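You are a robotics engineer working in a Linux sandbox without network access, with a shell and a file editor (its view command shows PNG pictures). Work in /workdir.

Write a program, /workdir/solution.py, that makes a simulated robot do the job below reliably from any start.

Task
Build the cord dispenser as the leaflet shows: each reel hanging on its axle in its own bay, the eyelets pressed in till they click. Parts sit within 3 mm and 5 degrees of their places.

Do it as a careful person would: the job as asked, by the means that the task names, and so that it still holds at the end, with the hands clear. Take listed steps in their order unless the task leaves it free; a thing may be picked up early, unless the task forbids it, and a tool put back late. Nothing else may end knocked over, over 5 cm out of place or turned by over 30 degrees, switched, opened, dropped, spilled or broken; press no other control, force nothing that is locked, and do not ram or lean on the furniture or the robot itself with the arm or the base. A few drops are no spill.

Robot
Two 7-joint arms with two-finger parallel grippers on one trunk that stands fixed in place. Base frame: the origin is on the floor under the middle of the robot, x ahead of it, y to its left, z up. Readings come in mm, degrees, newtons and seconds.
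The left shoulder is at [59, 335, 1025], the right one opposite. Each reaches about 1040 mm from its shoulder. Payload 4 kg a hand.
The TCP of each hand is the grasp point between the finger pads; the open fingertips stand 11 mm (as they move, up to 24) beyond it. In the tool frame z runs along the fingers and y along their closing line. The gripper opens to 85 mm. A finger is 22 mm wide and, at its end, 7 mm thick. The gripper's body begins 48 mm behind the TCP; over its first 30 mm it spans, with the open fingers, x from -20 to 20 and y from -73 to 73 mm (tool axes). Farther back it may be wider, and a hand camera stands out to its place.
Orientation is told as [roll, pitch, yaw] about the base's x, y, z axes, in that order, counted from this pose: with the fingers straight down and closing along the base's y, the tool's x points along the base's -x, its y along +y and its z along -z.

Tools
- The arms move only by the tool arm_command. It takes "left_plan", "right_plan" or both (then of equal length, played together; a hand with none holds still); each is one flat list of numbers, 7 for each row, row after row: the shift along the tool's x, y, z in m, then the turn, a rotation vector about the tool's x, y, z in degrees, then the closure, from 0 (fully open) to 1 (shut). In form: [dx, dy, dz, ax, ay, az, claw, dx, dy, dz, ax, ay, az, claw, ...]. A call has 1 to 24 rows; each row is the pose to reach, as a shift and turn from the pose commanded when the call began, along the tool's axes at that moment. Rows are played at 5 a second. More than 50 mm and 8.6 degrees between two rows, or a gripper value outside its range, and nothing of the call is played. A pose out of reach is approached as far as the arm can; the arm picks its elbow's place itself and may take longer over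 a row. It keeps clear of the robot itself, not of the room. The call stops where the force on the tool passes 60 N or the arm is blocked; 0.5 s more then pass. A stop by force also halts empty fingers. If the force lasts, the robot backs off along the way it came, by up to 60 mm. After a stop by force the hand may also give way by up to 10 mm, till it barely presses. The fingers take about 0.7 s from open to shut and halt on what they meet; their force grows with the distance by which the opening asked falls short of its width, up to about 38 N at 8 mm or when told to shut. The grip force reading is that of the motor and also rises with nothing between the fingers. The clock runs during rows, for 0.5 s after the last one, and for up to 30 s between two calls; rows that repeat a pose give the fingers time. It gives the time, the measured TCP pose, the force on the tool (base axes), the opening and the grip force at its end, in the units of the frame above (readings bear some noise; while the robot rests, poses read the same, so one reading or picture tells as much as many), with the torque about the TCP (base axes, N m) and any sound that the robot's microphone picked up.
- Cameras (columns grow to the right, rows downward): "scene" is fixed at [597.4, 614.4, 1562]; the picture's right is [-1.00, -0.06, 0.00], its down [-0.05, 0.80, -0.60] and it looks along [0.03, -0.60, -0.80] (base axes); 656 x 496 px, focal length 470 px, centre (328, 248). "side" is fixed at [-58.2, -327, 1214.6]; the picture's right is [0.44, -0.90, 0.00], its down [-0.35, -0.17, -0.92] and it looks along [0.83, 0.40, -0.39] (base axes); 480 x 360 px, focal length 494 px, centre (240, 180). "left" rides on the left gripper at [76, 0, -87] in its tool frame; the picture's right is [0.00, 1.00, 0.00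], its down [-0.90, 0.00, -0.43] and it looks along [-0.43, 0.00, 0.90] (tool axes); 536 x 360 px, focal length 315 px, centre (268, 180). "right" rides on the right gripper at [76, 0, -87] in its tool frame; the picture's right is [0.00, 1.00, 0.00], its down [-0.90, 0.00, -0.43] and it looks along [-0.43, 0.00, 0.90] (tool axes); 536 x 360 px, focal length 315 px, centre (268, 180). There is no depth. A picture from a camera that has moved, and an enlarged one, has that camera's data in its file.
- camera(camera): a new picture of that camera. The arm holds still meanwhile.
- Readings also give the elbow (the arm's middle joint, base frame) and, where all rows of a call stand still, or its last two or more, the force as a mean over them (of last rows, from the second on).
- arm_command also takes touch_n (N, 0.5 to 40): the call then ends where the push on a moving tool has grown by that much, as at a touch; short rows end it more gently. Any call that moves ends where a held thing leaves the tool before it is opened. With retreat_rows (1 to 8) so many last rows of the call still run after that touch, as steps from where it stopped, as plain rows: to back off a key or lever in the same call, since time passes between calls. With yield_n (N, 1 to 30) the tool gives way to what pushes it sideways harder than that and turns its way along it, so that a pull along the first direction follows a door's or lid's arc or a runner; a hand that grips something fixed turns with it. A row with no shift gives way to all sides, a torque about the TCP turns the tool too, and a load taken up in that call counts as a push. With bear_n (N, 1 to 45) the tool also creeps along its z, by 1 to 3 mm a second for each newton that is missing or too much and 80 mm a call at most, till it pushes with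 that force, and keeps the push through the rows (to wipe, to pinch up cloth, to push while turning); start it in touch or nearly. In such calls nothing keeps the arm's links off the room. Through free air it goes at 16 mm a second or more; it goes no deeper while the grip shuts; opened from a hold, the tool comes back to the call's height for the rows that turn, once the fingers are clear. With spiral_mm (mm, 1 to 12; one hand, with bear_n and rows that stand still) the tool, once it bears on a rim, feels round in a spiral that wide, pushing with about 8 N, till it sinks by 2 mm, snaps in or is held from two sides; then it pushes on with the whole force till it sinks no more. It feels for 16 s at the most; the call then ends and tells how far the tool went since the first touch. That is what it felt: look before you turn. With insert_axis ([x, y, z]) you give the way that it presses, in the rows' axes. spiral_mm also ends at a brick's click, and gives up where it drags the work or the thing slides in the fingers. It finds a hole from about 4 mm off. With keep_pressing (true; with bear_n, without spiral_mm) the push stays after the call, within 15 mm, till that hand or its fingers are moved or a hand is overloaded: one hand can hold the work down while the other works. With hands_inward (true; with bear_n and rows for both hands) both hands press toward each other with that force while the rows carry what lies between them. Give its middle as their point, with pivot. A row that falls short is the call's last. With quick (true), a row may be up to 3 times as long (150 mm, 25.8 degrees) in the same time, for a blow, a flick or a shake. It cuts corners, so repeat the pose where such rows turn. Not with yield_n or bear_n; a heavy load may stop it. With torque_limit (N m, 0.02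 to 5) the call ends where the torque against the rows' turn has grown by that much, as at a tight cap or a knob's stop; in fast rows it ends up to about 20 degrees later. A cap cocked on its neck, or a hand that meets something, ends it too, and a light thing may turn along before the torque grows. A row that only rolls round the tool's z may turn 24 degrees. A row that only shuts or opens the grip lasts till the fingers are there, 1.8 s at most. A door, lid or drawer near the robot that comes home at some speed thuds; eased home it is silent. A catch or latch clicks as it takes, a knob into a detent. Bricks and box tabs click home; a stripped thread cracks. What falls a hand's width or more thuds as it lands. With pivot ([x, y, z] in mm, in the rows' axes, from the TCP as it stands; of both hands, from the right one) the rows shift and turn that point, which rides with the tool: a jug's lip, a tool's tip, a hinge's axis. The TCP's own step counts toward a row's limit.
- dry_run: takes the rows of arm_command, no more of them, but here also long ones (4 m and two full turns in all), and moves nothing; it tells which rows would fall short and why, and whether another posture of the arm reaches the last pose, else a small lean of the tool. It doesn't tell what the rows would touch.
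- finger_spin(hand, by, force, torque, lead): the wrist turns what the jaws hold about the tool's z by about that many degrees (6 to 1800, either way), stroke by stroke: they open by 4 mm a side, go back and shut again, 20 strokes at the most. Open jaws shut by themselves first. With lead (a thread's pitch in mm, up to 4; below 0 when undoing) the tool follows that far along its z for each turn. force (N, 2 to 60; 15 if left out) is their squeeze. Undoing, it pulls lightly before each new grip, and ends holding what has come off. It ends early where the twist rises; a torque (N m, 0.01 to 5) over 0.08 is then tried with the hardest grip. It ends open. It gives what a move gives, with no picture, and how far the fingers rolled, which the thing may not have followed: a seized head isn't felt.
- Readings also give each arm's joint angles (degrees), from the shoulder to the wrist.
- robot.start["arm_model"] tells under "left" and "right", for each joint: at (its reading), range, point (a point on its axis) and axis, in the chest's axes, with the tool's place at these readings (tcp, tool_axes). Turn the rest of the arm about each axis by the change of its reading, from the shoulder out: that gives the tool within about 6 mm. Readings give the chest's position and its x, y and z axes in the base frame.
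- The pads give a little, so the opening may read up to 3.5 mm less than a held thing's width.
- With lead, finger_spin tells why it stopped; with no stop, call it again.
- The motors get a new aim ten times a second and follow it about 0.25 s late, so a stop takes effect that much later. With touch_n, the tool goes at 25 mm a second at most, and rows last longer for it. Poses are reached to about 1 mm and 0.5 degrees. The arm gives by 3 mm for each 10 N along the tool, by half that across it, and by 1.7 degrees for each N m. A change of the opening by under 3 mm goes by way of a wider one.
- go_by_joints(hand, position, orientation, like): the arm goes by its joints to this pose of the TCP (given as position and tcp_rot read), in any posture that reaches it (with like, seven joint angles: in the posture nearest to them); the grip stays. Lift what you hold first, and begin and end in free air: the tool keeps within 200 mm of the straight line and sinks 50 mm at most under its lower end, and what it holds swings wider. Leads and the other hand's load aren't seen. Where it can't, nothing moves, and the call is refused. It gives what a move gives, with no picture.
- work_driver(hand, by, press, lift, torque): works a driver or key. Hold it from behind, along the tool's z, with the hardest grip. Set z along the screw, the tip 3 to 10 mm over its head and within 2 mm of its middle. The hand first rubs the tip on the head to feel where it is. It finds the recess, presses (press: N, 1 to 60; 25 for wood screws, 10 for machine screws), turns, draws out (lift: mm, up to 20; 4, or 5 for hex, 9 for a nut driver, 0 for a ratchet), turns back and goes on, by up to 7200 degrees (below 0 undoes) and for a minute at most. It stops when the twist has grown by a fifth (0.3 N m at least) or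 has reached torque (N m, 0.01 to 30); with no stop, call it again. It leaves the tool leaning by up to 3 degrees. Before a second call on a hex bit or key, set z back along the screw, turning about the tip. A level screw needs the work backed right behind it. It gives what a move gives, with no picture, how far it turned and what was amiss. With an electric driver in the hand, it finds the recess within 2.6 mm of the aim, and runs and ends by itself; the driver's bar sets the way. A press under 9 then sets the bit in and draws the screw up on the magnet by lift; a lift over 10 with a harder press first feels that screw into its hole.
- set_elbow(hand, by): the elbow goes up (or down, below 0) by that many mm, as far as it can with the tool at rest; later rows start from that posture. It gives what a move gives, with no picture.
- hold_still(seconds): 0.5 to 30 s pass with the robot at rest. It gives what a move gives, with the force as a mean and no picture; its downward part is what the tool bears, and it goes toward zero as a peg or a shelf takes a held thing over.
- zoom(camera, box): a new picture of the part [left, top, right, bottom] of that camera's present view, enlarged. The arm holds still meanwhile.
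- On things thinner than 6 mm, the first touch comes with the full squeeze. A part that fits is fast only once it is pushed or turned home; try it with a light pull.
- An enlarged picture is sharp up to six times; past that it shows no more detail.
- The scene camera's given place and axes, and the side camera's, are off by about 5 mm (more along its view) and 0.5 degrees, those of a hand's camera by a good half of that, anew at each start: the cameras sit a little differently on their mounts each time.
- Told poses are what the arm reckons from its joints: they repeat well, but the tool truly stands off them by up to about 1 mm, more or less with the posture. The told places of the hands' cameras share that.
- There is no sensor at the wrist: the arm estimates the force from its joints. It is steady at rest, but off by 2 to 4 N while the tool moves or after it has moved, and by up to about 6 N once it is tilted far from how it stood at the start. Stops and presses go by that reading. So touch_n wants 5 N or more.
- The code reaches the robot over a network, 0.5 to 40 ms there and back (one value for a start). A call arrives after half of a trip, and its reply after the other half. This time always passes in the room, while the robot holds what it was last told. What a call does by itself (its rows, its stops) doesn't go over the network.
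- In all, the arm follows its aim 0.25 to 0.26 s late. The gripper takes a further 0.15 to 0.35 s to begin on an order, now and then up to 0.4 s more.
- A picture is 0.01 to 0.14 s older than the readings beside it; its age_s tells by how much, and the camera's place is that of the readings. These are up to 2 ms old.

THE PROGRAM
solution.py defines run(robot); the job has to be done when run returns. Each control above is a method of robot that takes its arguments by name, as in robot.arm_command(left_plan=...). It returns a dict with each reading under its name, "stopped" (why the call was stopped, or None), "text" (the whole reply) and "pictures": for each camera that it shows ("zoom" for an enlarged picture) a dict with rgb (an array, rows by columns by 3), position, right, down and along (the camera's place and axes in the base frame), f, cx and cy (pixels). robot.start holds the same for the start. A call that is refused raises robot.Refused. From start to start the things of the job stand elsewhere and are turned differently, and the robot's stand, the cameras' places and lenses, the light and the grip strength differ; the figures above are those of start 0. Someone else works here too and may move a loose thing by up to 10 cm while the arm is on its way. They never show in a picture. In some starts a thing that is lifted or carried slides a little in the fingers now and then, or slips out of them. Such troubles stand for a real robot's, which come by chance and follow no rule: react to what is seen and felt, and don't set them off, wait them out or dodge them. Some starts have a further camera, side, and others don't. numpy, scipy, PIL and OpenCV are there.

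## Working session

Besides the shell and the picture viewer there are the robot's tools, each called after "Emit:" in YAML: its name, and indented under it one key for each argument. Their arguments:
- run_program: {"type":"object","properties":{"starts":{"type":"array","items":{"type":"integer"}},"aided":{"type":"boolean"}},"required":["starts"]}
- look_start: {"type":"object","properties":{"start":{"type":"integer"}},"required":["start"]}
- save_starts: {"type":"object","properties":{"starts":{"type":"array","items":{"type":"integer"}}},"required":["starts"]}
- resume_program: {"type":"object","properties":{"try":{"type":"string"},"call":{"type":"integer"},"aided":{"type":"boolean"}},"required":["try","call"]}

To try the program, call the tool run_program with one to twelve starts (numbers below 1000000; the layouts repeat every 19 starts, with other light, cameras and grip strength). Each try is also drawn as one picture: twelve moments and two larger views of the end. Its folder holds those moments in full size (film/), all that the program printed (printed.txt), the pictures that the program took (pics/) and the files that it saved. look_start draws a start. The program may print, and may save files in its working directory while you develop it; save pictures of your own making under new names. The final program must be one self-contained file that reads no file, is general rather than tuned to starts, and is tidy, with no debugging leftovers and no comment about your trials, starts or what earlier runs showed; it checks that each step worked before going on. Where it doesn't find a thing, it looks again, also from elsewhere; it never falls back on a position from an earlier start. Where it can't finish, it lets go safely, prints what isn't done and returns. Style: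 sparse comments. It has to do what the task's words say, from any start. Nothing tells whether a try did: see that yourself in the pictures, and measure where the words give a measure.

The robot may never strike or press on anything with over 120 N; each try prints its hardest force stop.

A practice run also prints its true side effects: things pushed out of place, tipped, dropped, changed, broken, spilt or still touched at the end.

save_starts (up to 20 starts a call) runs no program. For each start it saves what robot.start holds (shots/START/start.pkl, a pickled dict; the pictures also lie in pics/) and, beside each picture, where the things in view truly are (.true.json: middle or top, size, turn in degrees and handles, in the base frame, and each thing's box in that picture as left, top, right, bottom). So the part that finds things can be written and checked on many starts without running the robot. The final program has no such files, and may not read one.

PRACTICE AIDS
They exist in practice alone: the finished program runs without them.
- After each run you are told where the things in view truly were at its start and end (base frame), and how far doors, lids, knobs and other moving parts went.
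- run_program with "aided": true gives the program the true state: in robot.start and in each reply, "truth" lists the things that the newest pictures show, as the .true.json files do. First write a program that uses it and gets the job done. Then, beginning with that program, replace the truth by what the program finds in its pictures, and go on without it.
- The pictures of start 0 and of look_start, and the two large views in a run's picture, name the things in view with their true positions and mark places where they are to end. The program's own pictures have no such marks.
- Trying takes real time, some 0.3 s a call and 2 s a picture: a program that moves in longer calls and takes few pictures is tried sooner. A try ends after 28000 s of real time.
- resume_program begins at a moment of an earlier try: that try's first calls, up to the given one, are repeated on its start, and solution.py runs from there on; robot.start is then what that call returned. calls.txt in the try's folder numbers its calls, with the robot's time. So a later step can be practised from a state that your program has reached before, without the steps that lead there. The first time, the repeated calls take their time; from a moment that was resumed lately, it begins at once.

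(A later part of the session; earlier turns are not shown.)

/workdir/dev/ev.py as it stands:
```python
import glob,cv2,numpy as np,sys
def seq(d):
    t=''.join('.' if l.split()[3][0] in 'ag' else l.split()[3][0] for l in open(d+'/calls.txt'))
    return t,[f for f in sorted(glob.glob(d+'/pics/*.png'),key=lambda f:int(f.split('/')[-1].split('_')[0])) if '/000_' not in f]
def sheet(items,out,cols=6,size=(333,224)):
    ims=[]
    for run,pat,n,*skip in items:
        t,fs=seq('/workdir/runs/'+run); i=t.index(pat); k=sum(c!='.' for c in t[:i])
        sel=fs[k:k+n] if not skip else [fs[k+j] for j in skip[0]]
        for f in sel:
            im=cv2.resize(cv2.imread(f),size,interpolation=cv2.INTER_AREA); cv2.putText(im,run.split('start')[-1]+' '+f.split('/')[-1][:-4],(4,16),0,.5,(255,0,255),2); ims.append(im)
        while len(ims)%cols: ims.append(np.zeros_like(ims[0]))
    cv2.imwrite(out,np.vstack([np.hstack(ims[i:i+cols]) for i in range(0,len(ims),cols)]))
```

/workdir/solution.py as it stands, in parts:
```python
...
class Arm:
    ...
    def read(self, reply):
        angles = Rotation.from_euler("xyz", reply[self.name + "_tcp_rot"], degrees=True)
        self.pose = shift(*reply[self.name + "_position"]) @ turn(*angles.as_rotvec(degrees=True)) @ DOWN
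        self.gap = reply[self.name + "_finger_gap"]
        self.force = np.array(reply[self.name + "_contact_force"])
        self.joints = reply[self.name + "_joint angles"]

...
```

Emit:
run_program:
  starts: [400,401,402,403,404,405,406,407,408,409,410,411]
  aided: false

```text
start 400: the program ran to its end; ended at 586 s after 418 calls; force stops 0; side effects: none; picture: runs/028_start400/film.png
truly, at the start (base frame, mm): dispenser base middle [757.0, 37.0, 750.0], turned -98.0 degrees; side cheek middle [598.0, 184.0, 775.0], turned -70.0 degrees; side cheek middle [578.0, 269.0, 775.0], turned -91.0 degrees; side cheek middle [737.0, 216.0, 775.0], turned -98.0 degrees; side cheek middle [770.0, 281.0, 775.0], turned -96.0 degrees; steel axle middle [677.0, -274.0, 761.0], turned 169.0 degrees; red reel middle [680.0, -179.0, 776.0], turned -177.0 degrees; steel axle middle [731.0, -285.0, 761.0], turned 169.0 degrees; yellow reel middle [765.0, -174.0, 776.0], turned -177.0 degrees; steel axle middle [785.0, -296.0, 761.0], turned 169.0 degrees; blue reel middle [595.0, -184.0, 776.0], turned -177.0 degrees; guide rail middle [545.0, 21.0, 759.0], turned -98.0 degrees; tie rail middle [599.0, 13.0, 757.0], turned -98.0 degrees; cord eyelet middle [665.0, 377.0, 755.0], turned -79.0 degrees; cord eyelet middle [714.0, 386.0, 755.0], turned -79.0 degrees; cord eyelet middle [764.0, 395.0, 755.0], turned -79.0 degrees
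truly, at the end (base frame, mm): dispenser base middle [757.0, 37.0, 750.0], turned -98.0 degrees; side cheek middle [742.0, -67.0, 783.0], turned -98.0 degrees; side cheek middle [752.0, 2.0, 783.0], turned -98.0 degrees; side cheek middle [762.0, 71.0, 783.0], turned -98.0 degrees; side cheek middle [771.0, 140.0, 783.0], turned -98.0 degrees; steel axle middle [756.0, 37.0, 804.0], turned 172.0 degrees; red reel middle [766.0, 106.0, 803.0], turned 171.0 degrees; steel axle middle [766.0, 106.0, 804.0], turned -8.0 degrees; yellow reel middle [756.0, 37.0, 803.0], turned 172.0 degrees; steel axle middle [748.0, -32.0, 804.0], turned 172.0 degrees; blue reel middle [747.0, -33.0, 803.0], turned 173.0 degrees; guide rail middle [711.0, 42.0, 785.0], turned -98.0 degrees; tie rail middle [801.0, 30.0, 783.0], turned -98.0 degrees; cord eyelet middle [702.0, -27.0, 793.0], turned -112.0 degrees; cord eyelet middle [711.0, 42.0, 793.0], turned -123.0 degrees; cord eyelet middle [721.0, 112.0, 793.0], turned -103.0 degrees

start 401: the program ran to its end; ended at 590 s after 419 calls; force stops 0; side effects: none; picture: runs/028_start401/film.png
truly, at the start (base frame, mm): dispenser base middle [764.0, 43.0, 750.0], turned -94.0 degrees; side cheek middle [587.0, 190.0, 775.0], turned -89.0 degrees; side cheek middle [579.0, 257.0, 775.0], turned -88.0 degrees; side cheek middle [722.0, 218.0, 775.0], turned -83.0 degrees; side cheek middle [767.0, 276.0, 775.0], turned -95.0 degrees; steel axle middle [609.0, -301.0, 761.0], turned -166.0 degrees; red reel middle [721.0, -160.0, 776.0], turned -172.0 degrees; steel axle middle [663.0, -288.0, 761.0], turned -166.0 degrees; yellow reel middle [805.0, -148.0, 776.0], turned -172.0 degrees; steel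 axle middle [716.0, -275.0, 761.0], turned -166.0 degrees; blue reel middle [637.0, -172.0, 776.0], turned -172.0 degrees; guide rail middle [564.0, 38.0, 759.0], turned -99.0 degrees; tie rail middle [617.0, 29.0, 757.0], turned -99.0 degrees; cord eyelet middle [602.0, 377.0, 755.0], turned -111.0 degrees; cord eyelet middle [648.0, 359.0, 755.0], turned -111.0 degrees; cord eyelet middle [695.0, 341.0, 755.0], turned -111.0 degrees
truly, at the end (base frame, mm): dispenser base middle [764.0, 43.0, 750.0], turned -94.0 degrees; side cheek middle [757.0, -62.0, 783.0], turned -94.0 degrees; side cheek middle [766.0, 77.0, 783.0], turned -94.0 degrees; side cheek middle [761.0, 8.0, 783.0], turned -94.0 degrees; side cheek middle [770.0, 147.0, 783.0], turned -94.0 degrees; steel axle middle [759.0, -27.0, 804.0], turned -4.0 degrees; red reel middle [768.0, 113.0, 803.0], turned 177.0 degrees; steel axle middle [763.0, 43.0, 804.0], turned 176.0 degrees; yellow reel middle [764.0, 43.0, 803.0], turned -4.0 degrees; steel axle middle [769.0, 113.0, 804.0], turned 177.0 degrees; blue reel middle [759.0, -27.0, 803.0], turned -4.0 degrees; guide rail middle [718.0, 45.0, 785.0], turned -94.0 degrees; tie rail middle [809.0, 39.0, 783.0], turned -94.0 degrees; cord eyelet middle [714.0, -24.0, 793.0], turned -141.0 degrees; cord eyelet middle [723.0, 115.0, 793.0], turned -107.0 degrees; cord eyelet middle [718.0, 45.0, 793.0], turned -125.0 degrees

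start 402: the program ran to its end; ended at 612 s after 428 calls; force stops 0; side effects: none; picture: runs/028_start402/film.png
truly, at the start (base frame, mm): dispenser base middle [730.0, 45.0, 750.0], turned -94.0 degrees; side cheek middle [599.0, 229.0, 775.0], turned -92.0 degrees; side cheek middle [583.0, 288.0, 775.0], turned -94.0 degrees; side cheek middle [758.0, 216.0, 775.0], turned -79.0 degrees; side cheek middle [820.0, 288.0, 775.0], turned -84.0 degrees; steel axle middle [632.0, -304.0, 761.0], turned -169.0 degrees; red reel middle [625.0, -174.0, 776.0], turned -173.0 degrees; steel axle middle [686.0, -294.0, 761.0], turned -169.0 degrees; yellow reel middle [710.0, -163.0, 776.0], turned -173.0 degrees; steel axle middle [740.0, -283.0, 761.0], turned -169.0 degrees; blue reel middle [541.0, -184.0, 776.0], turned -173.0 degrees; guide rail middle [532.0, 53.0, 759.0], turned -83.0 degrees; tie rail middle [586.0, 60.0, 757.0], turned -83.0 degrees; cord eyelet middle [670.0, 399.0, 755.0], turned -124.0 degrees; cord eyelet middle [712.0, 371.0, 755.0], turned -124.0 degrees; cord eyelet middle [753.0, 343.0, 755.0], turned -124.0 degrees
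truly, at the end (base frame, mm): dispenser base middle [730.0, 45.0, 750.0], turned -94.0 degrees; side cheek middle [732.0, 80.0, 783.0], turned -94.0 degrees; side cheek middle [727.0, 11.0, 783.0], turned -94.0 degrees; side cheek middle [722.0, -59.0, 783.0], turned -94.0 degrees; side cheek middle [738.0, 150.0, 783.0], turned -94.0 degrees; steel axle middle [725.0, -26.0, 804.0], turned 176.0 degrees; red reel middle [734.0, 115.0, 803.0], turned 176.0 degrees; steel axle middle [735.0, 116.0, 804.0], turned 176.0 degrees; yellow reel middle [731.0, 46.0, 803.0], turned -4.0 degrees; steel axle middle [731.0, 47.0, 804.0], turned 176.0 degrees; blue reel middle [725.0, -24.0, 803.0], turned 176.0 degrees; guide rail middle [684.0, 49.0, 785.0], turned -94.0 degrees; tie rail middle [775.0, 42.0, 783.0], turned -94.0 degrees; cord eyelet middle [679.0, -21.0, 793.0], turned -161.0 degrees; cord eyelet middle [684.0, 49.0, 793.0], turned -158.0 degrees; cord eyelet middle [690.0, 118.0, 793.0], turned -149.0 degrees

start 403: the program ran to its end; ended at 900 s after 685 calls; force stops 0; side effects: none; picture: runs/028_start403/film.png
truly, at the start (base frame, mm): dispenser base middle [732.0, 47.0, 750.0], turned -89.0 degrees; side cheek middle [577.0, 190.0, 775.0], turned -103.0 degrees; side cheek middle [583.0, 270.0, 775.0], turned -82.0 degrees; side cheek middle [732.0, 229.0, 775.0], turned -96.0 degrees; side cheek middle [741.0, 278.0, 775.0], turned -94.0 degrees; steel axle middle [585.0, -255.0, 761.0], turned 178.0 degrees; red reel middle [701.0, -169.0, 776.0], turned 177.0 degrees; steel axle middle [640.0, -257.0, 761.0], turned 178.0 degrees; yellow reel middle [786.0, -173.0, 776.0], turned 177.0 degrees; steel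 axle middle [695.0, -259.0, 761.0], turned 178.0 degrees; blue reel middle [616.0, -165.0, 776.0], turned 177.0 degrees; guide rail middle [558.0, 24.0, 759.0], turned -100.0 degrees; tie rail middle [611.0, 15.0, 757.0], turned -100.0 degrees; cord eyelet middle [586.0, 358.0, 755.0], turned -73.0 degrees; cord eyelet middle [633.0, 372.0, 755.0], turned -73.0 degrees; cord eyelet middle [681.0, 387.0, 755.0], turned -73.0 degrees
truly, at the end (base frame, mm): dispenser base middle [732.0, 48.0, 750.0], turned -89.0 degrees; side cheek middle [733.0, -57.0, 783.0], turned -89.0 degrees; side cheek middle [732.0, 13.0, 783.0], turned -89.0 degrees; side cheek middle [732.0, 83.0, 783.0], turned -89.0 degrees; side cheek middle [731.0, 153.0, 783.0], turned -89.0 degrees; steel axle middle [732.0, -21.0, 804.0], turned -179.0 degrees; red reel middle [731.0, 118.0, 803.0], turned -179.0 degrees; yellow reel middle [732.0, 48.0, 803.0], turned 0.0 degrees; steel axle middle [731.0, 118.0, 804.0], turned 1.0 degrees; blue reel middle [732.0, -22.0, 803.0], turned -179.0 degrees; guide rail middle [687.0, 47.0, 785.0], turned -89.0 degrees; tie rail middle [777.0, 49.0, 783.0], turned -89.0 degrees; cord eyelet middle [687.0, 47.0, 793.0], turned -73.0 degrees; cord eyelet middle [688.0, -23.0, 793.0], turned -84.0 degrees; cord eyelet middle [687.0, 117.0, 793.0], turned -90.0 degrees; eyelet block middle [633.0, 372.0, 747.0], turned -73.0 degrees

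start 404: the program ran to its end; ended at 647 s after 447 calls; force stops 0; side effects: none; picture: runs/028_start404/film.png
truly, at the start (base frame, mm): dispenser base middle [741.0, 30.0, 750.0], turned -104.0 degrees; side cheek middle [618.0, 218.0, 775.0], turned -76.0 degrees; side cheek middle [576.0, 277.0, 775.0], turned -88.0 degrees; side cheek middle [748.0, 208.0, 775.0], turned -82.0 degrees; side cheek middle [718.0, 281.0, 775.0], turned -79.0 degrees; steel axle middle [560.0, -288.0, 761.0], turned 177.0 degrees; red reel middle [669.0, -178.0, 776.0], turned 173.0 degrees; steel axle middle [615.0, -291.0, 761.0], turned 177.0 degrees; yellow reel middle [753.0, -189.0, 776.0], turned 173.0 degrees; steel axle middle [669.0, -294.0, 761.0], turned 177.0 degrees; blue reel middle [584.0, -167.0, 776.0], turned 173.0 degrees; guide rail middle [557.0, 51.0, 759.0], turned -90.0 degrees; tie rail middle [611.0, 51.0, 757.0], turned -90.0 degrees; cord eyelet middle [582.0, 381.0, 755.0], turned -98.0 degrees; cord eyelet middle [632.0, 374.0, 755.0], turned -98.0 degrees; cord eyelet middle [681.0, 367.0, 755.0], turned -98.0 degrees
truly, at the end (base frame, mm): dispenser base middle [741.0, 30.0, 750.0], turned -104.0 degrees; side cheek middle [750.0, 64.0, 783.0], turned -104.0 degrees; side cheek middle [733.0, -4.0, 783.0], turned -104.0 degrees; side cheek middle [716.0, -72.0, 783.0], turned -104.0 degrees; side cheek middle [767.0, 132.0, 783.0], turned -104.0 degrees; steel axle middle [742.0, 30.0, 804.0], turned 166.0 degrees; red reel middle [758.0, 97.0, 803.0], turned 166.0 degrees; steel axle middle [725.0, -38.0, 804.0], turned 166.0 degrees; yellow reel middle [742.0, 30.0, 803.0], turned 166.0 degrees; steel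 axle middle [758.0, 97.0, 804.0], turned 166.0 degrees; blue reel middle [725.0, -38.0, 803.0], turned 166.0 degrees; guide rail middle [697.0, 40.0, 785.0], turned -104.0 degrees; tie rail middle [785.0, 19.0, 783.0], turned -104.0 degrees; cord eyelet middle [680.0, -28.0, 793.0], turned -111.0 degrees; cord eyelet middle [714.0, 108.0, 793.0], turned -110.0 degrees; cord eyelet middle [697.0, 40.0, 793.0], turned -115.0 degrees

start 405: the program ran to its end; ended at 636 s after 444 calls; force stops 0; side effects: none; picture: runs/028_start405/film.png
truly, at the start (base frame, mm): dispenser base middle [730.0, 27.0, 750.0], turned -92.0 degrees; side cheek middle [576.0, 170.0, 775.0], turned -102.0 degrees; side cheek middle [608.0, 268.0, 775.0], turned -100.0 degrees; side cheek middle [744.0, 202.0, 775.0], turned -81.0 degrees; side cheek middle [800.0, 264.0, 775.0], turned -71.0 degrees; steel axle middle [592.0, -265.0, 761.0], turned 153.0 degrees; red reel middle [721.0, -180.0, 776.0], turned 177.0 degrees; steel axle middle [641.0, -290.0, 761.0], turned 153.0 degrees; yellow reel middle [806.0, -185.0, 776.0], turned 177.0 degrees; steel axle middle [690.0, -315.0, 761.0], turned 153.0 degrees; blue reel middle [636.0, -175.0, 776.0], turned 177.0 degrees; guide rail middle [526.0, -6.0, 759.0], turned -91.0 degrees; tie rail middle [580.0, -7.0, 757.0], turned -91.0 degrees; cord eyelet middle [636.0, 354.0, 755.0], turned -60.0 degrees; cord eyelet middle [679.0, 379.0, 755.0], turned -60.0 degrees; cord eyelet middle [722.0, 404.0, 755.0], turned -60.0 degrees
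truly, at the end (base frame, mm): dispenser base middle [730.0, 27.0, 750.0], turned -92.0 degrees; side cheek middle [731.0, 61.0, 783.0], turned -92.0 degrees; side cheek middle [733.0, 131.0, 783.0], turned -92.0 degrees; side cheek middle [729.0, -9.0, 783.0], turned -92.0 degrees; side cheek middle [727.0, -78.0, 783.0], turned -91.0 degrees; steel axle middle [728.0, -43.0, 804.0], turned 178.0 degrees; red reel middle [731.0, 97.0, 803.0], turned 178.0 degrees; yellow reel middle [730.0, 26.0, 803.0], turned -2.0 degrees; steel axle middle [732.0, 96.0, 804.0], turned 178.0 degrees; blue reel middle [728.0, -43.0, 803.0], turned 178.0 degrees; guide rail middle [684.0, 28.0, 785.0], turned -92.0 degrees; tie rail middle [775.0, 25.0, 783.0], turned -92.0 degrees; cord eyelet middle [682.0, -42.0, 793.0], turned -76.0 degrees; cord eyelet middle [684.0, 28.0, 793.0], turned -73.0 degrees; cord eyelet middle [686.0, 98.0, 793.0], turned -92.0 degrees; eyelet block middle [679.0, 379.0, 747.0], turned -60.0 degrees

start 406: the program ran to its end; ended at 590 s after 415 calls; force stops 0; side effects: none; picture: runs/028_start406/film.png
truly, at the start (base frame, mm): dispenser base middle [723.0, 44.0, 750.0], turned -94.0 degrees; side cheek middle [564.0, 200.0, 775.0], turned -100.0 degrees; side cheek middle [623.0, 266.0, 775.0], turned -93.0 degrees; side cheek middle [838.0, 209.0, 775.0], turned -89.0 degrees; side cheek middle [793.0, 272.0, 775.0], turned -84.0 degrees; steel axle middle [642.0, -284.0, 761.0], turned 168.0 degrees; red reel middle [670.0, -171.0, 776.0], turned 179.0 degrees; steel axle middle [696.0, -295.0, 761.0], turned 168.0 degrees; yellow reel middle [755.0, -172.0, 776.0], turned 179.0 degrees; steel axle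 middle [749.0, -307.0, 761.0], turned 168.0 degrees; blue reel middle [585.0, -169.0, 776.0], turned 179.0 degrees; guide rail middle [556.0, 14.0, 759.0], turned -88.0 degrees; tie rail middle [610.0, 15.0, 757.0], turned -88.0 degrees; cord eyelet middle [618.0, 326.0, 755.0], turned -81.0 degrees; cord eyelet middle [667.0, 334.0, 755.0], turned -81.0 degrees; cord eyelet middle [717.0, 342.0, 755.0], turned -81.0 degrees
truly, at the end (base frame, mm): dispenser base middle [723.0, 44.0, 750.0], turned -94.0 degrees; side cheek middle [721.0, 10.0, 783.0], turned -94.0 degrees; side cheek middle [716.0, -60.0, 783.0], turned -94.0 degrees; side cheek middle [726.0, 79.0, 783.0], turned -94.0 degrees; side cheek middle [731.0, 149.0, 783.0], turned -94.0 degrees; steel axle middle [718.0, -25.0, 804.0], turned 176.0 degrees; red reel middle [728.0, 115.0, 803.0], turned -4.0 degrees; steel axle middle [723.0, 45.0, 804.0], turned 176.0 degrees; yellow reel middle [724.0, 45.0, 803.0], turned -4.0 degrees; steel axle middle [728.0, 115.0, 804.0], turned 176.0 degrees; blue reel middle [718.0, -25.0, 803.0], turned -4.0 degrees; guide rail middle [677.0, 48.0, 785.0], turned -94.0 degrees; tie rail middle [768.0, 41.0, 783.0], turned -94.0 degrees; cord eyelet middle [672.0, -22.0, 793.0], turned -87.0 degrees; cord eyelet middle [682.0, 117.0, 793.0], turned -91.0 degrees; cord eyelet middle [677.0, 48.0, 793.0], turned -104.0 degrees

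start 407: the program ran to its end; ended at 634 s after 437 calls; force stops 0; side effects: none; picture: runs/028_start407/film.png
truly, at the start (base frame, mm): dispenser base middle [767.0, 32.0, 750.0], turned -65.0 degrees; side cheek middle [611.0, 225.0, 775.0], turned -94.0 degrees; side cheek middle [598.0, 294.0, 775.0], turned -92.0 degrees; side cheek middle [770.0, 221.0, 775.0], turned -92.0 degrees; side cheek middle [743.0, 291.0, 775.0], turned -91.0 degrees; steel axle middle [614.0, -268.0, 761.0], turned -177.0 degrees; red reel middle [718.0, -181.0, 776.0], turned 179.0 degrees; steel axle middle [669.0, -265.0, 761.0], turned -177.0 degrees; yellow reel middle [803.0, -182.0, 776.0], turned 179.0 degrees; steel axle middle [724.0, -262.0, 761.0], turned -177.0 degrees; blue reel middle [633.0, -179.0, 776.0], turned 179.0 degrees; guide rail middle [522.0, 58.0, 759.0], turned -89.0 degrees; tie rail middle [576.0, 59.0, 757.0], turned -89.0 degrees; cord eyelet middle [627.0, 344.0, 755.0], turned -64.0 degrees; cord eyelet middle [672.0, 365.0, 755.0], turned -64.0 degrees; cord eyelet middle [717.0, 387.0, 755.0], turned -64.0 degrees
truly, at the end (base frame, mm): dispenser base middle [767.0, 32.0, 750.0], turned -65.0 degrees; side cheek middle [812.0, -63.0, 783.0], turned -65.0 degrees; side cheek middle [752.0, 63.0, 783.0], turned -65.0 degrees; side cheek middle [782.0, 0.0, 783.0], turned -65.0 degrees; side cheek middle [722.0, 127.0, 783.0], turned -65.0 degrees; steel axle middle [798.0, -32.0, 804.0], turned -155.0 degrees; red reel middle [737.0, 95.0, 803.0], turned -155.0 degrees; steel axle middle [768.0, 32.0, 804.0], turned -155.0 degrees; yellow reel middle [767.0, 32.0, 803.0], turned -155.0 degrees; steel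 axle middle [737.0, 95.0, 804.0], turned -155.0 degrees; blue reel middle [797.0, -31.0, 803.0], turned -154.0 degrees; guide rail middle [726.0, 12.0, 785.0], turned -65.0 degrees; tie rail middle [808.0, 51.0, 783.0], turned -65.0 degrees; cord eyelet middle [726.0, 12.0, 793.0], turned -83.0 degrees; cord eyelet middle [696.0, 76.0, 793.0], turned -70.0 degrees; cord eyelet middle [756.0, -51.0, 793.0], turned -94.0 degrees

start 408: the program ran to its end; ended at 4357 s after 1283 calls; force stops 0; side effects: none; picture: runs/028_start408/film.png
truly, at the start (base frame, mm): dispenser base middle [764.0, 49.0, 750.0], turned -86.0 degrees; side cheek middle [586.0, 200.0, 775.0], turned -101.0 degrees; side cheek middle [609.0, 271.0, 775.0], turned -101.0 degrees; side cheek middle [783.0, 225.0, 775.0], turned -85.0 degrees; side cheek middle [782.0, 290.0, 775.0], turned -91.0 degrees; steel axle middle [604.0, -270.0, 761.0], turned 180.0 degrees; red reel middle [625.0, -159.0, 776.0], turned 171.0 degrees; steel axle middle [659.0, -270.0, 761.0], turned 180.0 degrees; yellow reel middle [709.0, -171.0, 776.0], turned 171.0 degrees; steel axle middle [714.0, -270.0, 761.0], turned 180.0 degrees; blue reel middle [541.0, -146.0, 776.0], turned 171.0 degrees; guide rail middle [560.0, 36.0, 759.0], turned -88.0 degrees; tie rail middle [614.0, 39.0, 757.0], turned -88.0 degrees; cord eyelet middle [665.0, 336.0, 755.0], turned -81.0 degrees; cord eyelet middle [714.0, 344.0, 755.0], turned -81.0 degrees; cord eyelet middle [764.0, 351.0, 755.0], turned -81.0 degrees
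truly, at the end (base frame, mm): dispenser base middle [765.0, 49.0, 750.0], turned -86.0 degrees; side cheek middle [768.0, 13.0, 783.0], turned -86.0 degrees; side cheek middle [609.0, 271.0, 775.0], turned -101.0 degrees; side cheek middle [783.0, 225.0, 775.0], turned -85.0 degrees; side cheek middle [782.0, 290.0, 775.0], turned -91.0 degrees; steel axle middle [604.0, -270.0, 761.0], turned 180.0 degrees; red reel middle [625.0, -159.0, 776.0], turned 171.0 degrees; steel axle middle [659.0, -270.0, 761.0], turned 180.0 degrees; yellow reel middle [709.0, -171.0, 776.0], turned 171.0 degrees; steel axle middle [714.0, -270.0, 761.0], turned 180.0 degrees; blue reel middle [541.0, -146.0, 776.0], turned 171.0 degrees; guide rail middle [560.0, 36.0, 759.0], turned -88.0 degrees; tie rail middle [614.0, 39.0, 757.0], turned -88.0 degrees; cord eyelet middle [665.0, 336.0, 755.0], turned -81.0 degrees; cord eyelet middle [714.0, 344.0, 755.0], turned -81.0 degrees; cord eyelet middle [764.0, 351.0, 755.0], turned -81.0 degrees
Giving up: no cheek is to be found. Not mounted: cheek, cheek, cheek, tie rail, guide rail, eyelet, eyelet, eyelet, red reel, yellow reel, blue reel

start 409: the program ran to its end; ended at 599 s after 423 calls; force stops 0; side effects: none; picture: runs/028_start409/film.png
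truly, at the start (base frame, mm): dispenser base middle [761.0, 32.0, 750.0], turned -107.0 degrees; side cheek middle [569.0, 164.0, 775.0], turned -85.0 degrees; side cheek middle [622.0, 215.0, 775.0], turned -84.0 degrees; side cheek middle [764.0, 232.0, 775.0], turned -89.0 degrees; side cheek middle [753.0, 286.0, 775.0], turned -83.0 degrees; steel axle middle [658.0, -305.0, 761.0], turned -172.0 degrees; red reel middle [690.0, -171.0, 776.0], turned 175.0 degrees; steel axle middle [713.0, -297.0, 761.0], turned -172.0 degrees; yellow reel middle [775.0, -178.0, 776.0], turned 175.0 degrees; steel axle middle [767.0, -289.0, 761.0], turned -172.0 degrees; blue reel middle [605.0, -164.0, 776.0], turned 175.0 degrees; guide rail middle [558.0, 13.0, 759.0], turned -91.0 degrees; tie rail middle [612.0, 12.0, 757.0], turned -91.0 degrees; cord eyelet middle [583.0, 375.0, 755.0], turned -96.0 degrees; cord eyelet middle [632.0, 369.0, 755.0], turned -96.0 degrees; cord eyelet middle [682.0, 364.0, 755.0], turned -96.0 degrees
truly, at the end (base frame, mm): dispenser base middle [760.0, 32.0, 750.0], turned -107.0 degrees; side cheek middle [729.0, -68.0, 783.0], turned -107.0 degrees; side cheek middle [750.0, -2.0, 783.0], turned -107.0 degrees; side cheek middle [771.0, 65.0, 783.0], turned -107.0 degrees; side cheek middle [791.0, 132.0, 783.0], turned -107.0 degrees; steel axle middle [740.0, -35.0, 804.0], turned 163.0 degrees; red reel middle [780.0, 99.0, 803.0], turned 163.0 degrees; steel axle middle [780.0, 98.0, 804.0], turned 163.0 degrees; yellow reel middle [760.0, 32.0, 803.0], turned 163.0 degrees; blue reel middle [740.0, -35.0, 803.0], turned 163.0 degrees; guide rail middle [717.0, 45.0, 785.0], turned -107.0 degrees; tie rail middle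 [804.0, 19.0, 783.0], turned -107.0 degrees; cord eyelet middle [737.0, 112.0, 793.0], turned -103.0 degrees; cord eyelet middle [696.0, -22.0, 793.0], turned -117.0 degrees; cord eyelet middle [717.0, 45.0, 793.0], turned -102.0 degrees; eyelet block middle [632.0, 369.0, 747.0], turned -96.0 degrees

start 410: the program ran to its end; ended at 640 s after 444 calls; force stops 0; side effects: none; picture: runs/028_start410/film.png
truly, at the start (base frame, mm): dispenser base middle [708.0, 50.0, 750.0], turned -90.0 degrees; side cheek middle [597.0, 224.0, 775.0], turned -84.0 degrees; side cheek middle [588.0, 276.0, 775.0], turned -93.0 degrees; side cheek middle [804.0, 216.0, 775.0], turned -92.0 degrees; side cheek middle [817.0, 273.0, 775.0], turned -113.0 degrees; steel axle middle [636.0, -286.0, 761.0], turned -153.0 degrees; red reel middle [725.0, -145.0, 776.0], turned -179.0 degrees; steel axle middle [686.0, -261.0, 761.0], turned -153.0 degrees; yellow reel middle [810.0, -143.0, 776.0], turned -179.0 degrees; steel axle middle [735.0, -237.0, 761.0], turned -153.0 degrees; blue reel middle [640.0, -147.0, 776.0], turned -179.0 degrees; guide rail middle [534.0, 29.0, 759.0], turned -91.0 degrees; tie rail middle [588.0, 29.0, 757.0], turned -91.0 degrees; cord eyelet middle [666.0, 362.0, 755.0], turned -74.0 degrees; cord eyelet middle [714.0, 376.0, 755.0], turned -74.0 degrees; cord eyelet middle [762.0, 390.0, 755.0], turned -74.0 degrees
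truly, at the end (base frame, mm): dispenser base middle [708.0, 50.0, 750.0], turned -90.0 degrees; side cheek middle [707.0, -55.0, 783.0], turned -90.0 degrees; side cheek middle [708.0, 15.0, 783.0], turned -90.0 degrees; side cheek middle [709.0, 155.0, 783.0], turned -90.0 degrees; side cheek middle [709.0, 85.0, 783.0], turned -90.0 degrees; steel axle middle [707.0, -20.0, 804.0], turned 179.0 degrees; red reel middle [708.0, 120.0, 803.0], turned 180.0 degrees; steel axle middle [709.0, 120.0, 804.0], turned 180.0 degrees; yellow reel middle [709.0, 50.0, 803.0], turned 180.0 degrees; steel axle middle [709.0, 49.0, 804.0], turned 180.0 degrees; blue reel middle [708.0, -20.0, 803.0], turned -1.0 degrees; guide rail middle [663.0, 50.0, 785.0], turned -91.0 degrees; tie rail middle [753.0, 51.0, 783.0], turned -90.0 degrees; cord eyelet middle [662.0, -20.0, 793.0], turned -101.0 degrees; cord eyelet middle [663.0, 120.0, 793.0], turned -99.0 degrees; cord eyelet middle [663.0, 50.0, 793.0], turned -109.0 degrees

start 411: the program ran to its end; ended at 683 s after 459 calls; force stops 0; side effects: none; picture: runs/028_start411/film.png
truly, at the start (base frame, mm): dispenser base middle [735.0, 36.0, 750.0], turned -89.0 degrees; side cheek middle [568.0, 214.0, 775.0], turned -100.0 degrees; side cheek middle [572.0, 276.0, 775.0], turned -81.0 degrees; side cheek middle [699.0, 223.0, 775.0], turned -94.0 degrees; side cheek middle [888.0, 253.0, 775.0], turned -79.0 degrees; steel axle middle [671.0, -317.0, 761.0], turned -163.0 degrees; red reel middle [681.0, -166.0, 776.0], turned 172.0 degrees; steel axle middle [724.0, -301.0, 761.0], turned -163.0 degrees; yellow reel middle [765.0, -178.0, 776.0], turned 172.0 degrees; steel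 axle middle [776.0, -285.0, 761.0], turned -163.0 degrees; blue reel middle [597.0, -153.0, 776.0], turned 172.0 degrees; guide rail middle [527.0, 32.0, 759.0], turned -91.0 degrees; tie rail middle [581.0, 31.0, 757.0], turned -91.0 degrees; cord eyelet middle [615.0, 403.0, 755.0], turned -121.0 degrees; cord eyelet middle [658.0, 377.0, 755.0], turned -121.0 degrees; cord eyelet middle [701.0, 352.0, 755.0], turned -121.0 degrees
truly, at the end (base frame, mm): dispenser base middle [735.0, 36.0, 750.0], turned -89.0 degrees; side cheek middle [737.0, -69.0, 783.0], turned -89.0 degrees; side cheek middle [734.0, 71.0, 783.0], turned -89.0 degrees; side cheek middle [736.0, 1.0, 783.0], turned -89.0 degrees; side cheek middle [733.0, 141.0, 783.0], turned -89.0 degrees; steel axle middle [736.0, 35.0, 804.0], turned -179.0 degrees; red reel middle [734.0, 106.0, 803.0], turned -179.0 degrees; steel axle middle [734.0, 105.0, 804.0], turned -179.0 degrees; yellow reel middle [736.0, 36.0, 803.0], turned -179.0 degrees; steel axle middle [736.0, -33.0, 804.0], turned -179.0 degrees; blue reel middle [736.0, -34.0, 803.0], turned -179.0 degrees; guide rail middle [689.0, 35.0, 785.0], turned -89.0 degrees; tie rail middle [780.0, 37.0, 783.0], turned -89.0 degrees; cord eyelet middle [689.0, 35.0, 793.0], turned -130.0 degrees; cord eyelet middle [691.0, -35.0, 793.0], turned -143.0 degrees; cord eyelet middle [688.0, 105.0, 793.0], turned -140.0 degrees
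```

```bash
cd /workdir && cp solution.py /tmp/solution_v28.py; for d in runs/028_*; do echo $d; awk '{c=substr($4,1,1); if(c=="a")c="."; printf "%s", c} END{print ""}' $d/calls.txt | cut -c1-700; done | grep -A1 -E '403|404|405|407|408|410|411'; python3 - <<'E'
exec(open('/workdir/dev/ev.py').read())
sheet([('028_start408','zzzz',36)],'/workdir/pics/e408.png')
E
```

```text
runs/028_start403
zzzz..c.c.c.c..c.c..c.cz.cz.cz.c.cz.cz.cz...z.......c.c.c......c.....z.......c.c.c......c....z.z.....c.c.c......c....z.......c.c.c....c........c....c.......c.c.c......c...c...c.......c.c.c......c....z.z.........cz.cz.cz.........z.......cz.cz.cz.........z.........cz.cz.cz........cz.cz...z......zc.....c.c.c.c.c......z..............c.c.c....c..cz.cz...z......zc.....c....c.c.c....z.......c.cz.cz.cz.cz.cz...z......zc.....c.c.c.c....z.........c.cz.cz.cz.cz.cz...z......zc....c.c.c....z.........c.cz.cz.cz.cc.cz...z......zc.....c.c.c....z.........c.cz.cz.cz.cz.cz...z......zc...c....c.c.c.c..c.c.c......z..............c.c.c....c...z......zc.....c.c.c.c.c......z................c.c.c....c.
runs/028_start404
zzzz..c.c.c.c..c.c..c.cz.cz.cz....z.....c.c.c......c....z.....c.c.c......c....z.....c.c.c......c....z.......c.c.c......c....c.......c.c.c......c....c.......c.c.c......c....z.......cz.cz.cz.........z.......cz.cz.cz........z.......cz.cz.cz.........z......zc.....c.c.c.c.c.......z..............c.c.c....c...cz.cz...z........c.cz.cz..cz...z......zc.....c.c.c.c.c......z................c.c.c....c...z......zc...c.c.c.c.c......z..............c.c.c....c.
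runs/028_start405
zzzz..c.c.c.c..c.c..c.cz.cz.cz.cz.cz..cz.c.cz.cz.cz....z.....c.c.c.......c....z..........c.c.c......c....z.......c.c.c......c....z.......c.c.c......c....c.........c.c.c......c....c.......c.c.c......c....z.........cz.cz.cz.........z.......cz.cz.cz........z.......cz.cz.cz.........z......zc....c.c.c.c.c......z..............c.c.c....c...z......zc...c.c.c.c.c......z...............c.c.c....c...z......zc...c.c.c.c.c......z..............c.c.c....c.
--
runs/028_start407
zzzz..c.c.c.c..c.c..c.cz.cz.cz....z.....c.c.c......c.....z.....c.c.c......c....z.......c.c.c......c....z.......c.c.c......c....c.........c.c.c......c...c...c...........c.c.c......c....z.......cz.cz.cz.........z.......cz.cz.cz.........z.......cz.cz.cz.........z......zc....c.c.c.c.c......z..................c.c.c....c..cz.cz...z......zc...c.c.c.c.c......z..............c.c.c....c...z......zc....c.c.c.c.c......z................c.c.c....c.
runs/028_start408
zzzz....c.c.c.c..c.c.c.c.c..c.c.c.c.c.c.c.c.c.c.c.c.c.c.c.c.c.c.c.c.c.c.c.c.c.c.c.c.c.c..c.c.c.c.c.c..c.c..c.c.c.c.c.c.c.c.c.c.c.c.c.c.c.c.c.c.c.c.c.c.c.c.c.c.c.c.c.c.c.c.c.c.c.c..c.c.c.c.c.c..c.c....z.z...c.c.c.c.c.c.c.c.c.c.c.c.c.c.c.c.c.c.c.c.c.c.c.c.c.c.c.c.c.c.c.c.c..c.c.c.c.c.c.c..c....z......g..c.c.c.c.c.c.c.c.c.c.c.c.c.c.c.c.c.c.c.c.c.c.c.c.c.c.c.c.c.c.c.c.c.c.c.c..c.c.c.c.c.c.c..c....z...c.c.c.c.c.c.c.c.c.c.c.c.c.c.c.c.c.c.c.c.c.c.c.c.c.c.c.c.c.c.c.c.c.c.c.c.c.c.c..c.c.c.c.c..c.c.c.c.c.c.c.c.c.c.c.c.c.c.c.c.c.c.c.c..c.c.c.c.c.c.c.c.c.c.c.c.c.c.c.c.c.c.c.c.c.c..c.c.c.c.c....z...c.c.c.c.c.c.c.c.c.c.c.c.c.c.c.c.c.c.c.c.c.c.c.c.c.c.c.c.c.c..c.c.c.c.c.c.c..c.c.c.c....z...c.c.c.c.c.c.c.c.
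--
runs/028_start410
zzzz..c.c.c.c..c.c.c.cz.cz.cz..c.cz.cz.cz....z.....c.c.c......c.....z.......c.c.c......c....z........c.c.c......c.....z........c.c.c......c....c.......c.c.c......c...c...c.......c.c.c......c....z.........cz.cz.cz........z.......cz.cz.cz........z.......cz.cz.cz.........z.z......zc....c.c.c.c.c......z............c.c.c....c..cz.cz...z......zc....c.c.c.c.c......z...............c.c.c....c...z......zc.....c.c.c.c.c......z..............c.c.c....c.
runs/028_start411
zzzz..c.c.c.c..c.c.c.c.c.c...c.cz.cz.cz.c.cz.cz.cz....z.....c.c.c......c.....z.....c.c.c......c....z.......c.c.c......c....z........c.c.c.......c....c.......c.c.c......c...c...c.......c.c.c......c....z.........cz.cz.cz.........z.......cz.cz.cz.........z.......cz.cz.cz.........z........zc.....c.c.c.c.c......z..............c.c.c....c..cz.cz...z........zc.....c.c.c.c.c......z..............c.c.c....c...z......zc.....c.c.c.c.c......z................c.c.c....c.
```

View /workdir/pics/e408.png

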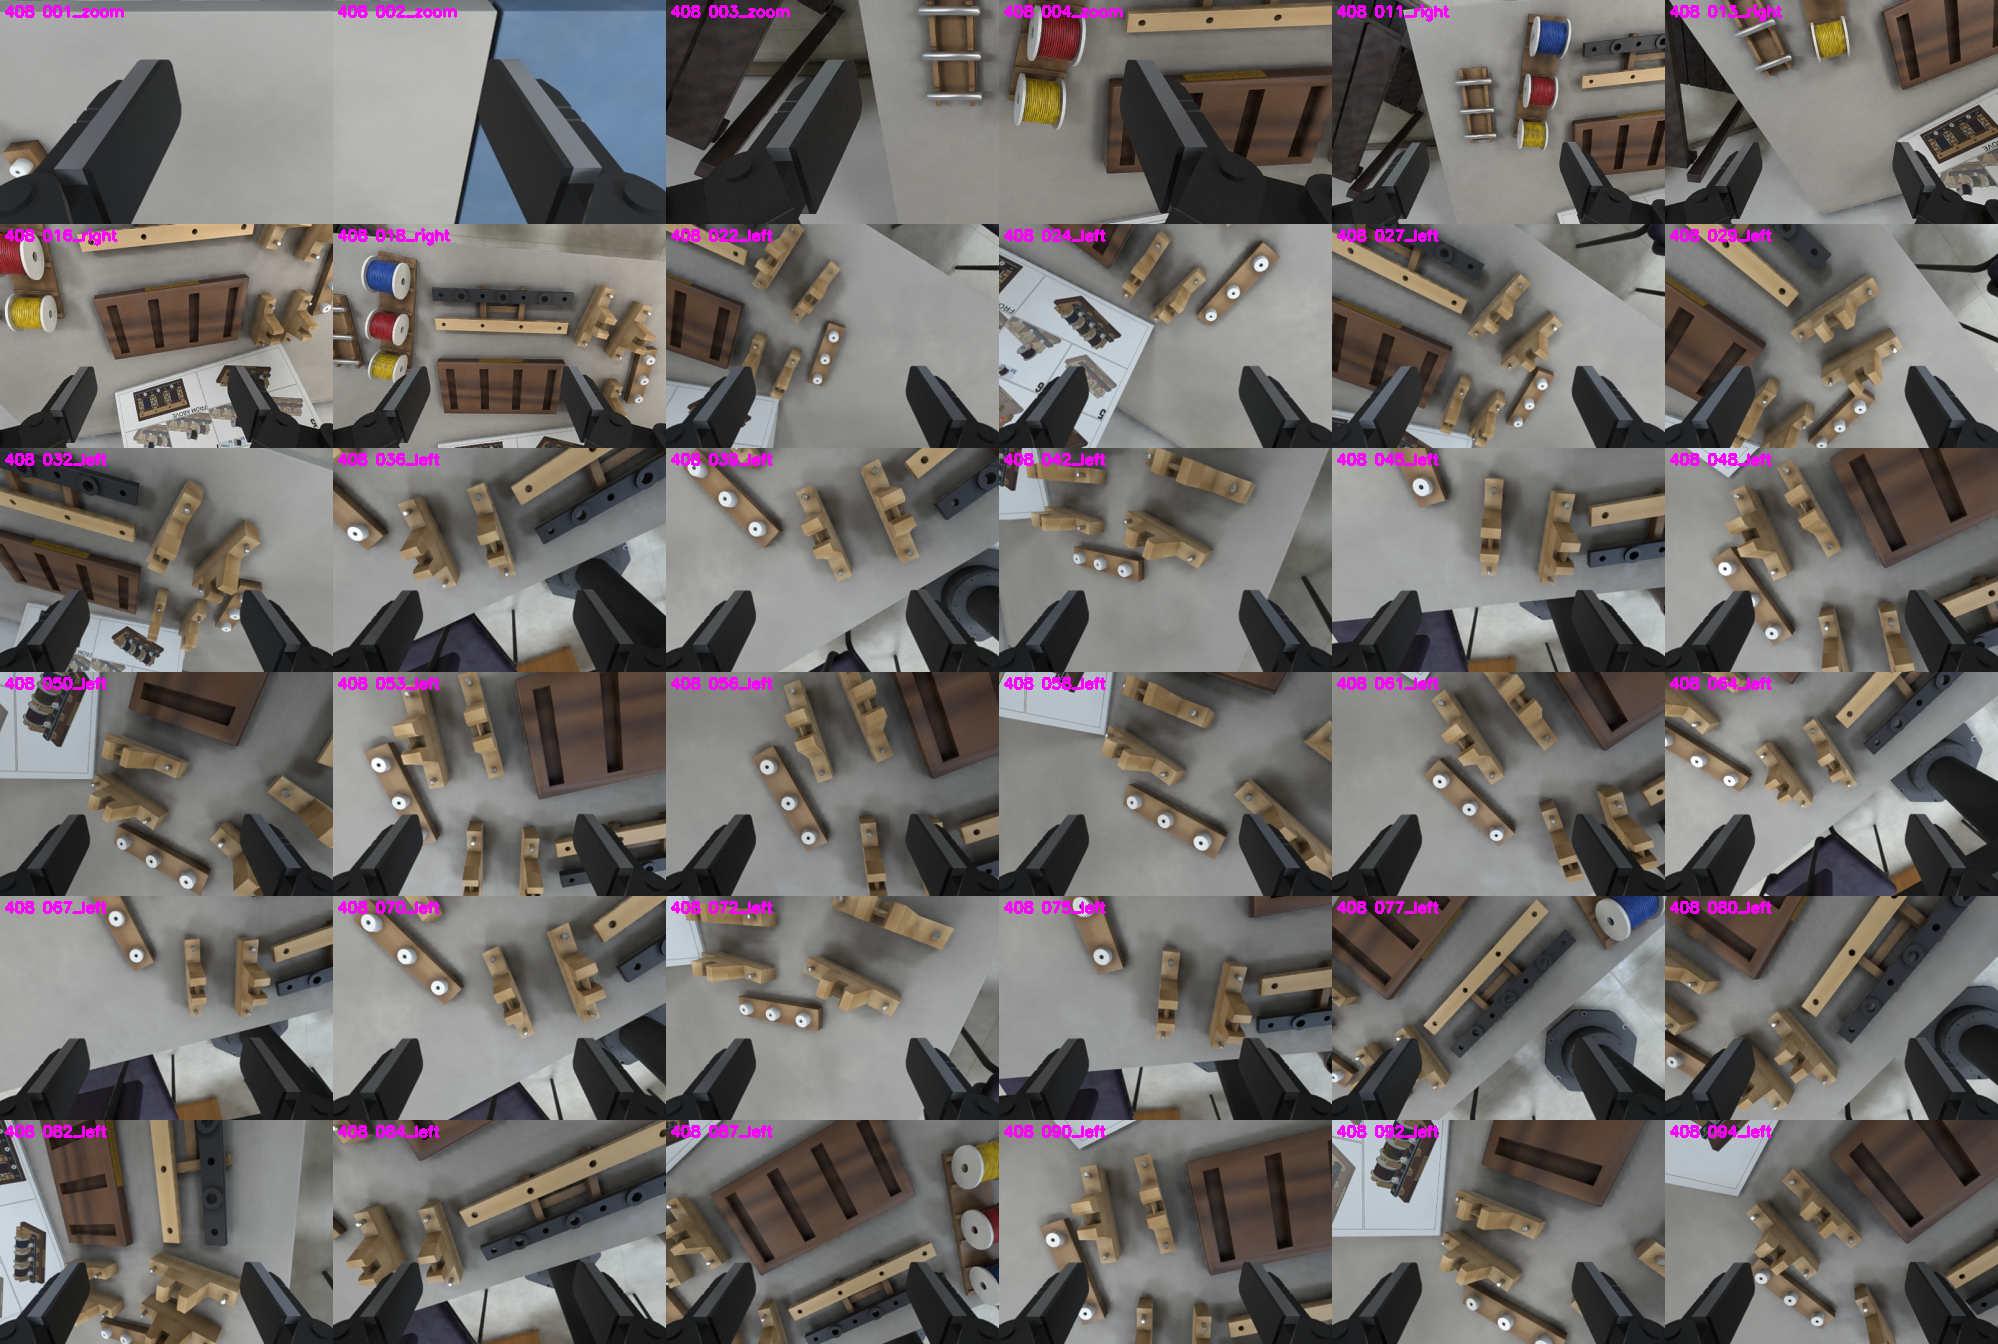

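```bash
cd /workdir && sed -n '/    def look(self/,/    def viewpoint/p' solution.py; sed -n '/^class View/,/^class Match/p' solution.py; sed -n '/^# Middle and spread/,/^def lies_like/p' solution.py; sed -n '/^def colour_cast/,/^def edge/p' solution.py | head -42; sed -n '/^def match/,/^def looks_like_axle\|^def axle_/p' solution.py | head -12; python3 - <<'E'
exec(open('/workdir/dev/ev.py').read())
sheet([('028_start403','z......zc.....c....c.c.c....z',30)],'/workdir/pics/e403.png')
E
```

```text
    def look(self, points=None, margin=18):
        """A picture of the hand's camera, enlarged to the given points if any."""
        if points is not None:
            whole = self.view(self.robot.start["pictures"][self.name])
            pixels = np.clip(whole.project(points), 0, whole.size)
            half = whole.size / 2 * np.clip(((np.ptp(pixels, axis=0) + 2 * margin) / whole.size).max(), 0.25, 1)
            middle = np.clip((pixels.min(0) + pixels.max(0)) / 2, half, whole.size - half)
            if half[0] < 0.42 * whole.size[0]:
                box = [int(v) for v in (*(middle - half), *(middle + half))]
                return self.view(self.call(self.robot.zoom, camera=self.name, box=box)["pictures"]["zoom"])
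        return self.view(self.call(self.robot.camera, camera=self.name)["pictures"][self.name])

    def calibrate(self):
        """Finds how the camera sits on its mount from where it sees the open finger pads."""
        pads = pads_shape(self.gap)
        views = [self.look(apply(self.pose, half), 26) for half in np.split(pads.points, 2)]
        for view in views:
            view.screens = []
        seen, score = max((fit(views, pads, self.pose @ shift(*offset), (1.7, 1.7, 1.7, 0.2, 0.2, 0.2), finest=0.05)
                           for offset in itertools.product((-5, 0, 5), repeat=3)), key=lambda trial: trial[1])
        if score > 0.65:
            self.mount_error = inv(LENS) @ inv(seen) @ views[0].pose
        return score > 0.65

    def viewpoint(self, spot, distance, avoid=()):
class View:
    """A picture, its camera's pose, and the (shape, pose) pairs that stand before the lens."""

    def __init__(self, picture, pose, screens=(), cast=(0, 0)):
        self.rgb = np.asarray(picture["rgb"])
        self.image = cv2.GaussianBlur(np.log(self.rgb.astype(np.float32) + 40) * 130, (0, 0), 0.8)
        self.pose, self.screens, self.cast, self.maps = pose, list(screens), cast, {}
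        self.f, self.centre = picture["f"], np.array([picture["cx"], picture["cy"]]) - 0.5
        self.size = np.array(self.rgb.shape[1::-1])

    def project(self, points):
        local = (points - self.pose[:3, 3]) @ self.pose[:3, :3]
        return self.centre + self.f * local[..., :2] / np.maximum(local[..., 2:], 1.0)

    def shows(self, pixels, border=3):
        return ((pixels > border) & (pixels < self.size - 1 - border)).all(-1)

    def hidden(self, points, others=()):
        hidden = np.zeros(len(points), bool)
        for shape, pose in [*self.screens, *others]:
            back = inv(pose)
            hidden |= shape.hides(apply(back, points), apply(back, place(self.pose)), 0.3)
        return hidden

    def steps(self, pixels, along, reach):
        """Offsets and strengths of the six strongest colour steps across each edge point."""
        across = np.column_stack([-along[:, 1], along[:, 0]])
        offsets = np.arange(-reach - 2, reach + 3)
        profile = 0
        for slide in (-2, -1, 0, 1, 2):
            at = ((pixels + slide * along)[:, None] + offsets[:, None] * across[:, None]).astype(np.float32)
            profile = profile + cv2.remap(self.image, at, None, cv2.INTER_LINEAR,
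                                          borderMode=cv2.BORDER_REPLICATE) / 5
        change = (profile[:, 2:] - profile[:, :-2]) / 2
        grey = change.mean(2)
        slope = np.sqrt(grey ** 2 + 3 * ((change - grey[..., None]) ** 2).sum(2))
        before, here, after = slope[:, :-2], slope[:, 1:-1], slope[:, 2:]
        strength = np.where((here >= before) & (here > after) & (here > 1.2), here, 0)
        exact = offsets[2:-2] + 0.5 * (after - before) / np.maximum(2 * here - before - after, 1e-3)
        best = np.argsort(-strength, 1)[:, :6]
        strength = np.take_along_axis(strength, best, 1)
        return np.where(strength > 0, np.take_along_axis(exact, best, 1), 1e3), strength


class Match:
# Middle and spread of log(red / green), log(green / blue) and log(green), counted from the table's grey.
COLOURS = {
    "beech": ((0.17, 0.31, -0.15), (0.10, 0.16, 0.8)),
    "wood": ((0.25, 0.22, -0.7), (0.18, 0.24, 1.3)),
    "black": ((-0.04, -0.06, -1.3), (0.12, 0.13, 0.85)),
    "white": ((-0.02, -0.03, 0.5), (0.10, 0.10, 0.5)),
    "steel": ((-0.02, -0.03, 0.15), (0.10, 0.10, 0.7)),
    "brass": ((0.3, 1.1, -0.4), (0.2, 0.55, 1.0)),
    "red": ((1.1, -0.1, -1.1), (0.55, 0.3, 1.0)),
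    "yellow": ((0.14, 1.4, -0.1), (0.17, 0.7, 0.8)),
    "blue": ((-0.48, -0.7, -0.7), (0.33, 0.4, 0.9)),
}


def lies_like(a, b, within):
def colour_cast(view):
    """The tint of the table in a wide view."""
    points = grid(*WORK_AREA, 10, TABLE)
    points = points[view.shows(view.project(points)) & ~view.hidden(points)]
    colours = np.column_stack([sample(view, layer, points) for layer in log_colours(view).transpose(2, 0, 1)])
    tints = colours[colours[:, 2] > np.percentile(colours[:, 2], 30), :2]
    common = tints[np.argmax((norm(tints[:, None] - tints[::7], axis=2) < 0.03).sum(1))]
    return np.median(tints[norm(tints - common, axis=1) < 0.05], 0)


def colour_map(view, colour):
    """For each pixel, how much it looks like the colour, from 0 to 1."""
    if colour not in view.maps:
        colours = log_colours(view) - (*view.cast, 0)
        grey = colours[(norm(colours[..., :2], axis=2) < 0.07) & (colours[..., 2] > 4.3), 2]
        colours[..., 2] -= np.clip(np.median(grey), 4.7, 5.25) if grey.size else 5.0
        middle, spread = COLOURS[colour]
        glare, stands_out = np.interp(view.rgb.max(2), (220, 255), (0, 0.4))[..., None] * LEVEL, 1
        if width := {"steel": 12, "white": 26}.get(colour):
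            ridge = ndimage.white_tophat(colours[..., 2], int(width * view.f / (view.pose[2, 3] - TABLE)) + 2)
            stands_out, spread = np.clip(ridge / 0.08 - 0.4, 0, 1), spread * (1 + 3 * glare)
        view.maps[colour] = stands_out / (1 + (((colours - middle * (1 - glare)) / spread) ** 2).sum(2) ** 3)
    return view.maps[colour]


def edge_maps(view):
def match(views, kind, pose, freedom, others=()):
    """Fits a part's edges; the score also counts its colour."""
    pose, score = fit(views, kind.shape, pose, freedom * kind.telling, others, finest=0.5)
    score *= min(1, 1.2 * colour_share(views, kind, pose, others))
    if kind.shape is AXLE:
        score *= np.mean([rod_likeness(view, pose) for view in views])
    return pose, score


def rod_likeness(view, pose, stretch=range(-25, 26, 5)):
    """Tells an axle from other pale strips: it is shaded across its width, and that ends where it should."""
    across = np.linspace(-3, 3, 7)[:, None, None] * unit(np.cross(pose[:3, 1], place(view.pose) - place(pose)))
```

Emit:
save_starts:
  starts: [408,403]

```text
shots/408: start.pkl, pics/000_scene.true.json, pics/000_right.true.json, pics/000_left.true.json, pics/000_side.true.json
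shots/403: start.pkl, pics/000_scene.true.json, pics/000_right.true.json, pics/000_left.true.json, pics/000_side.true.json
```

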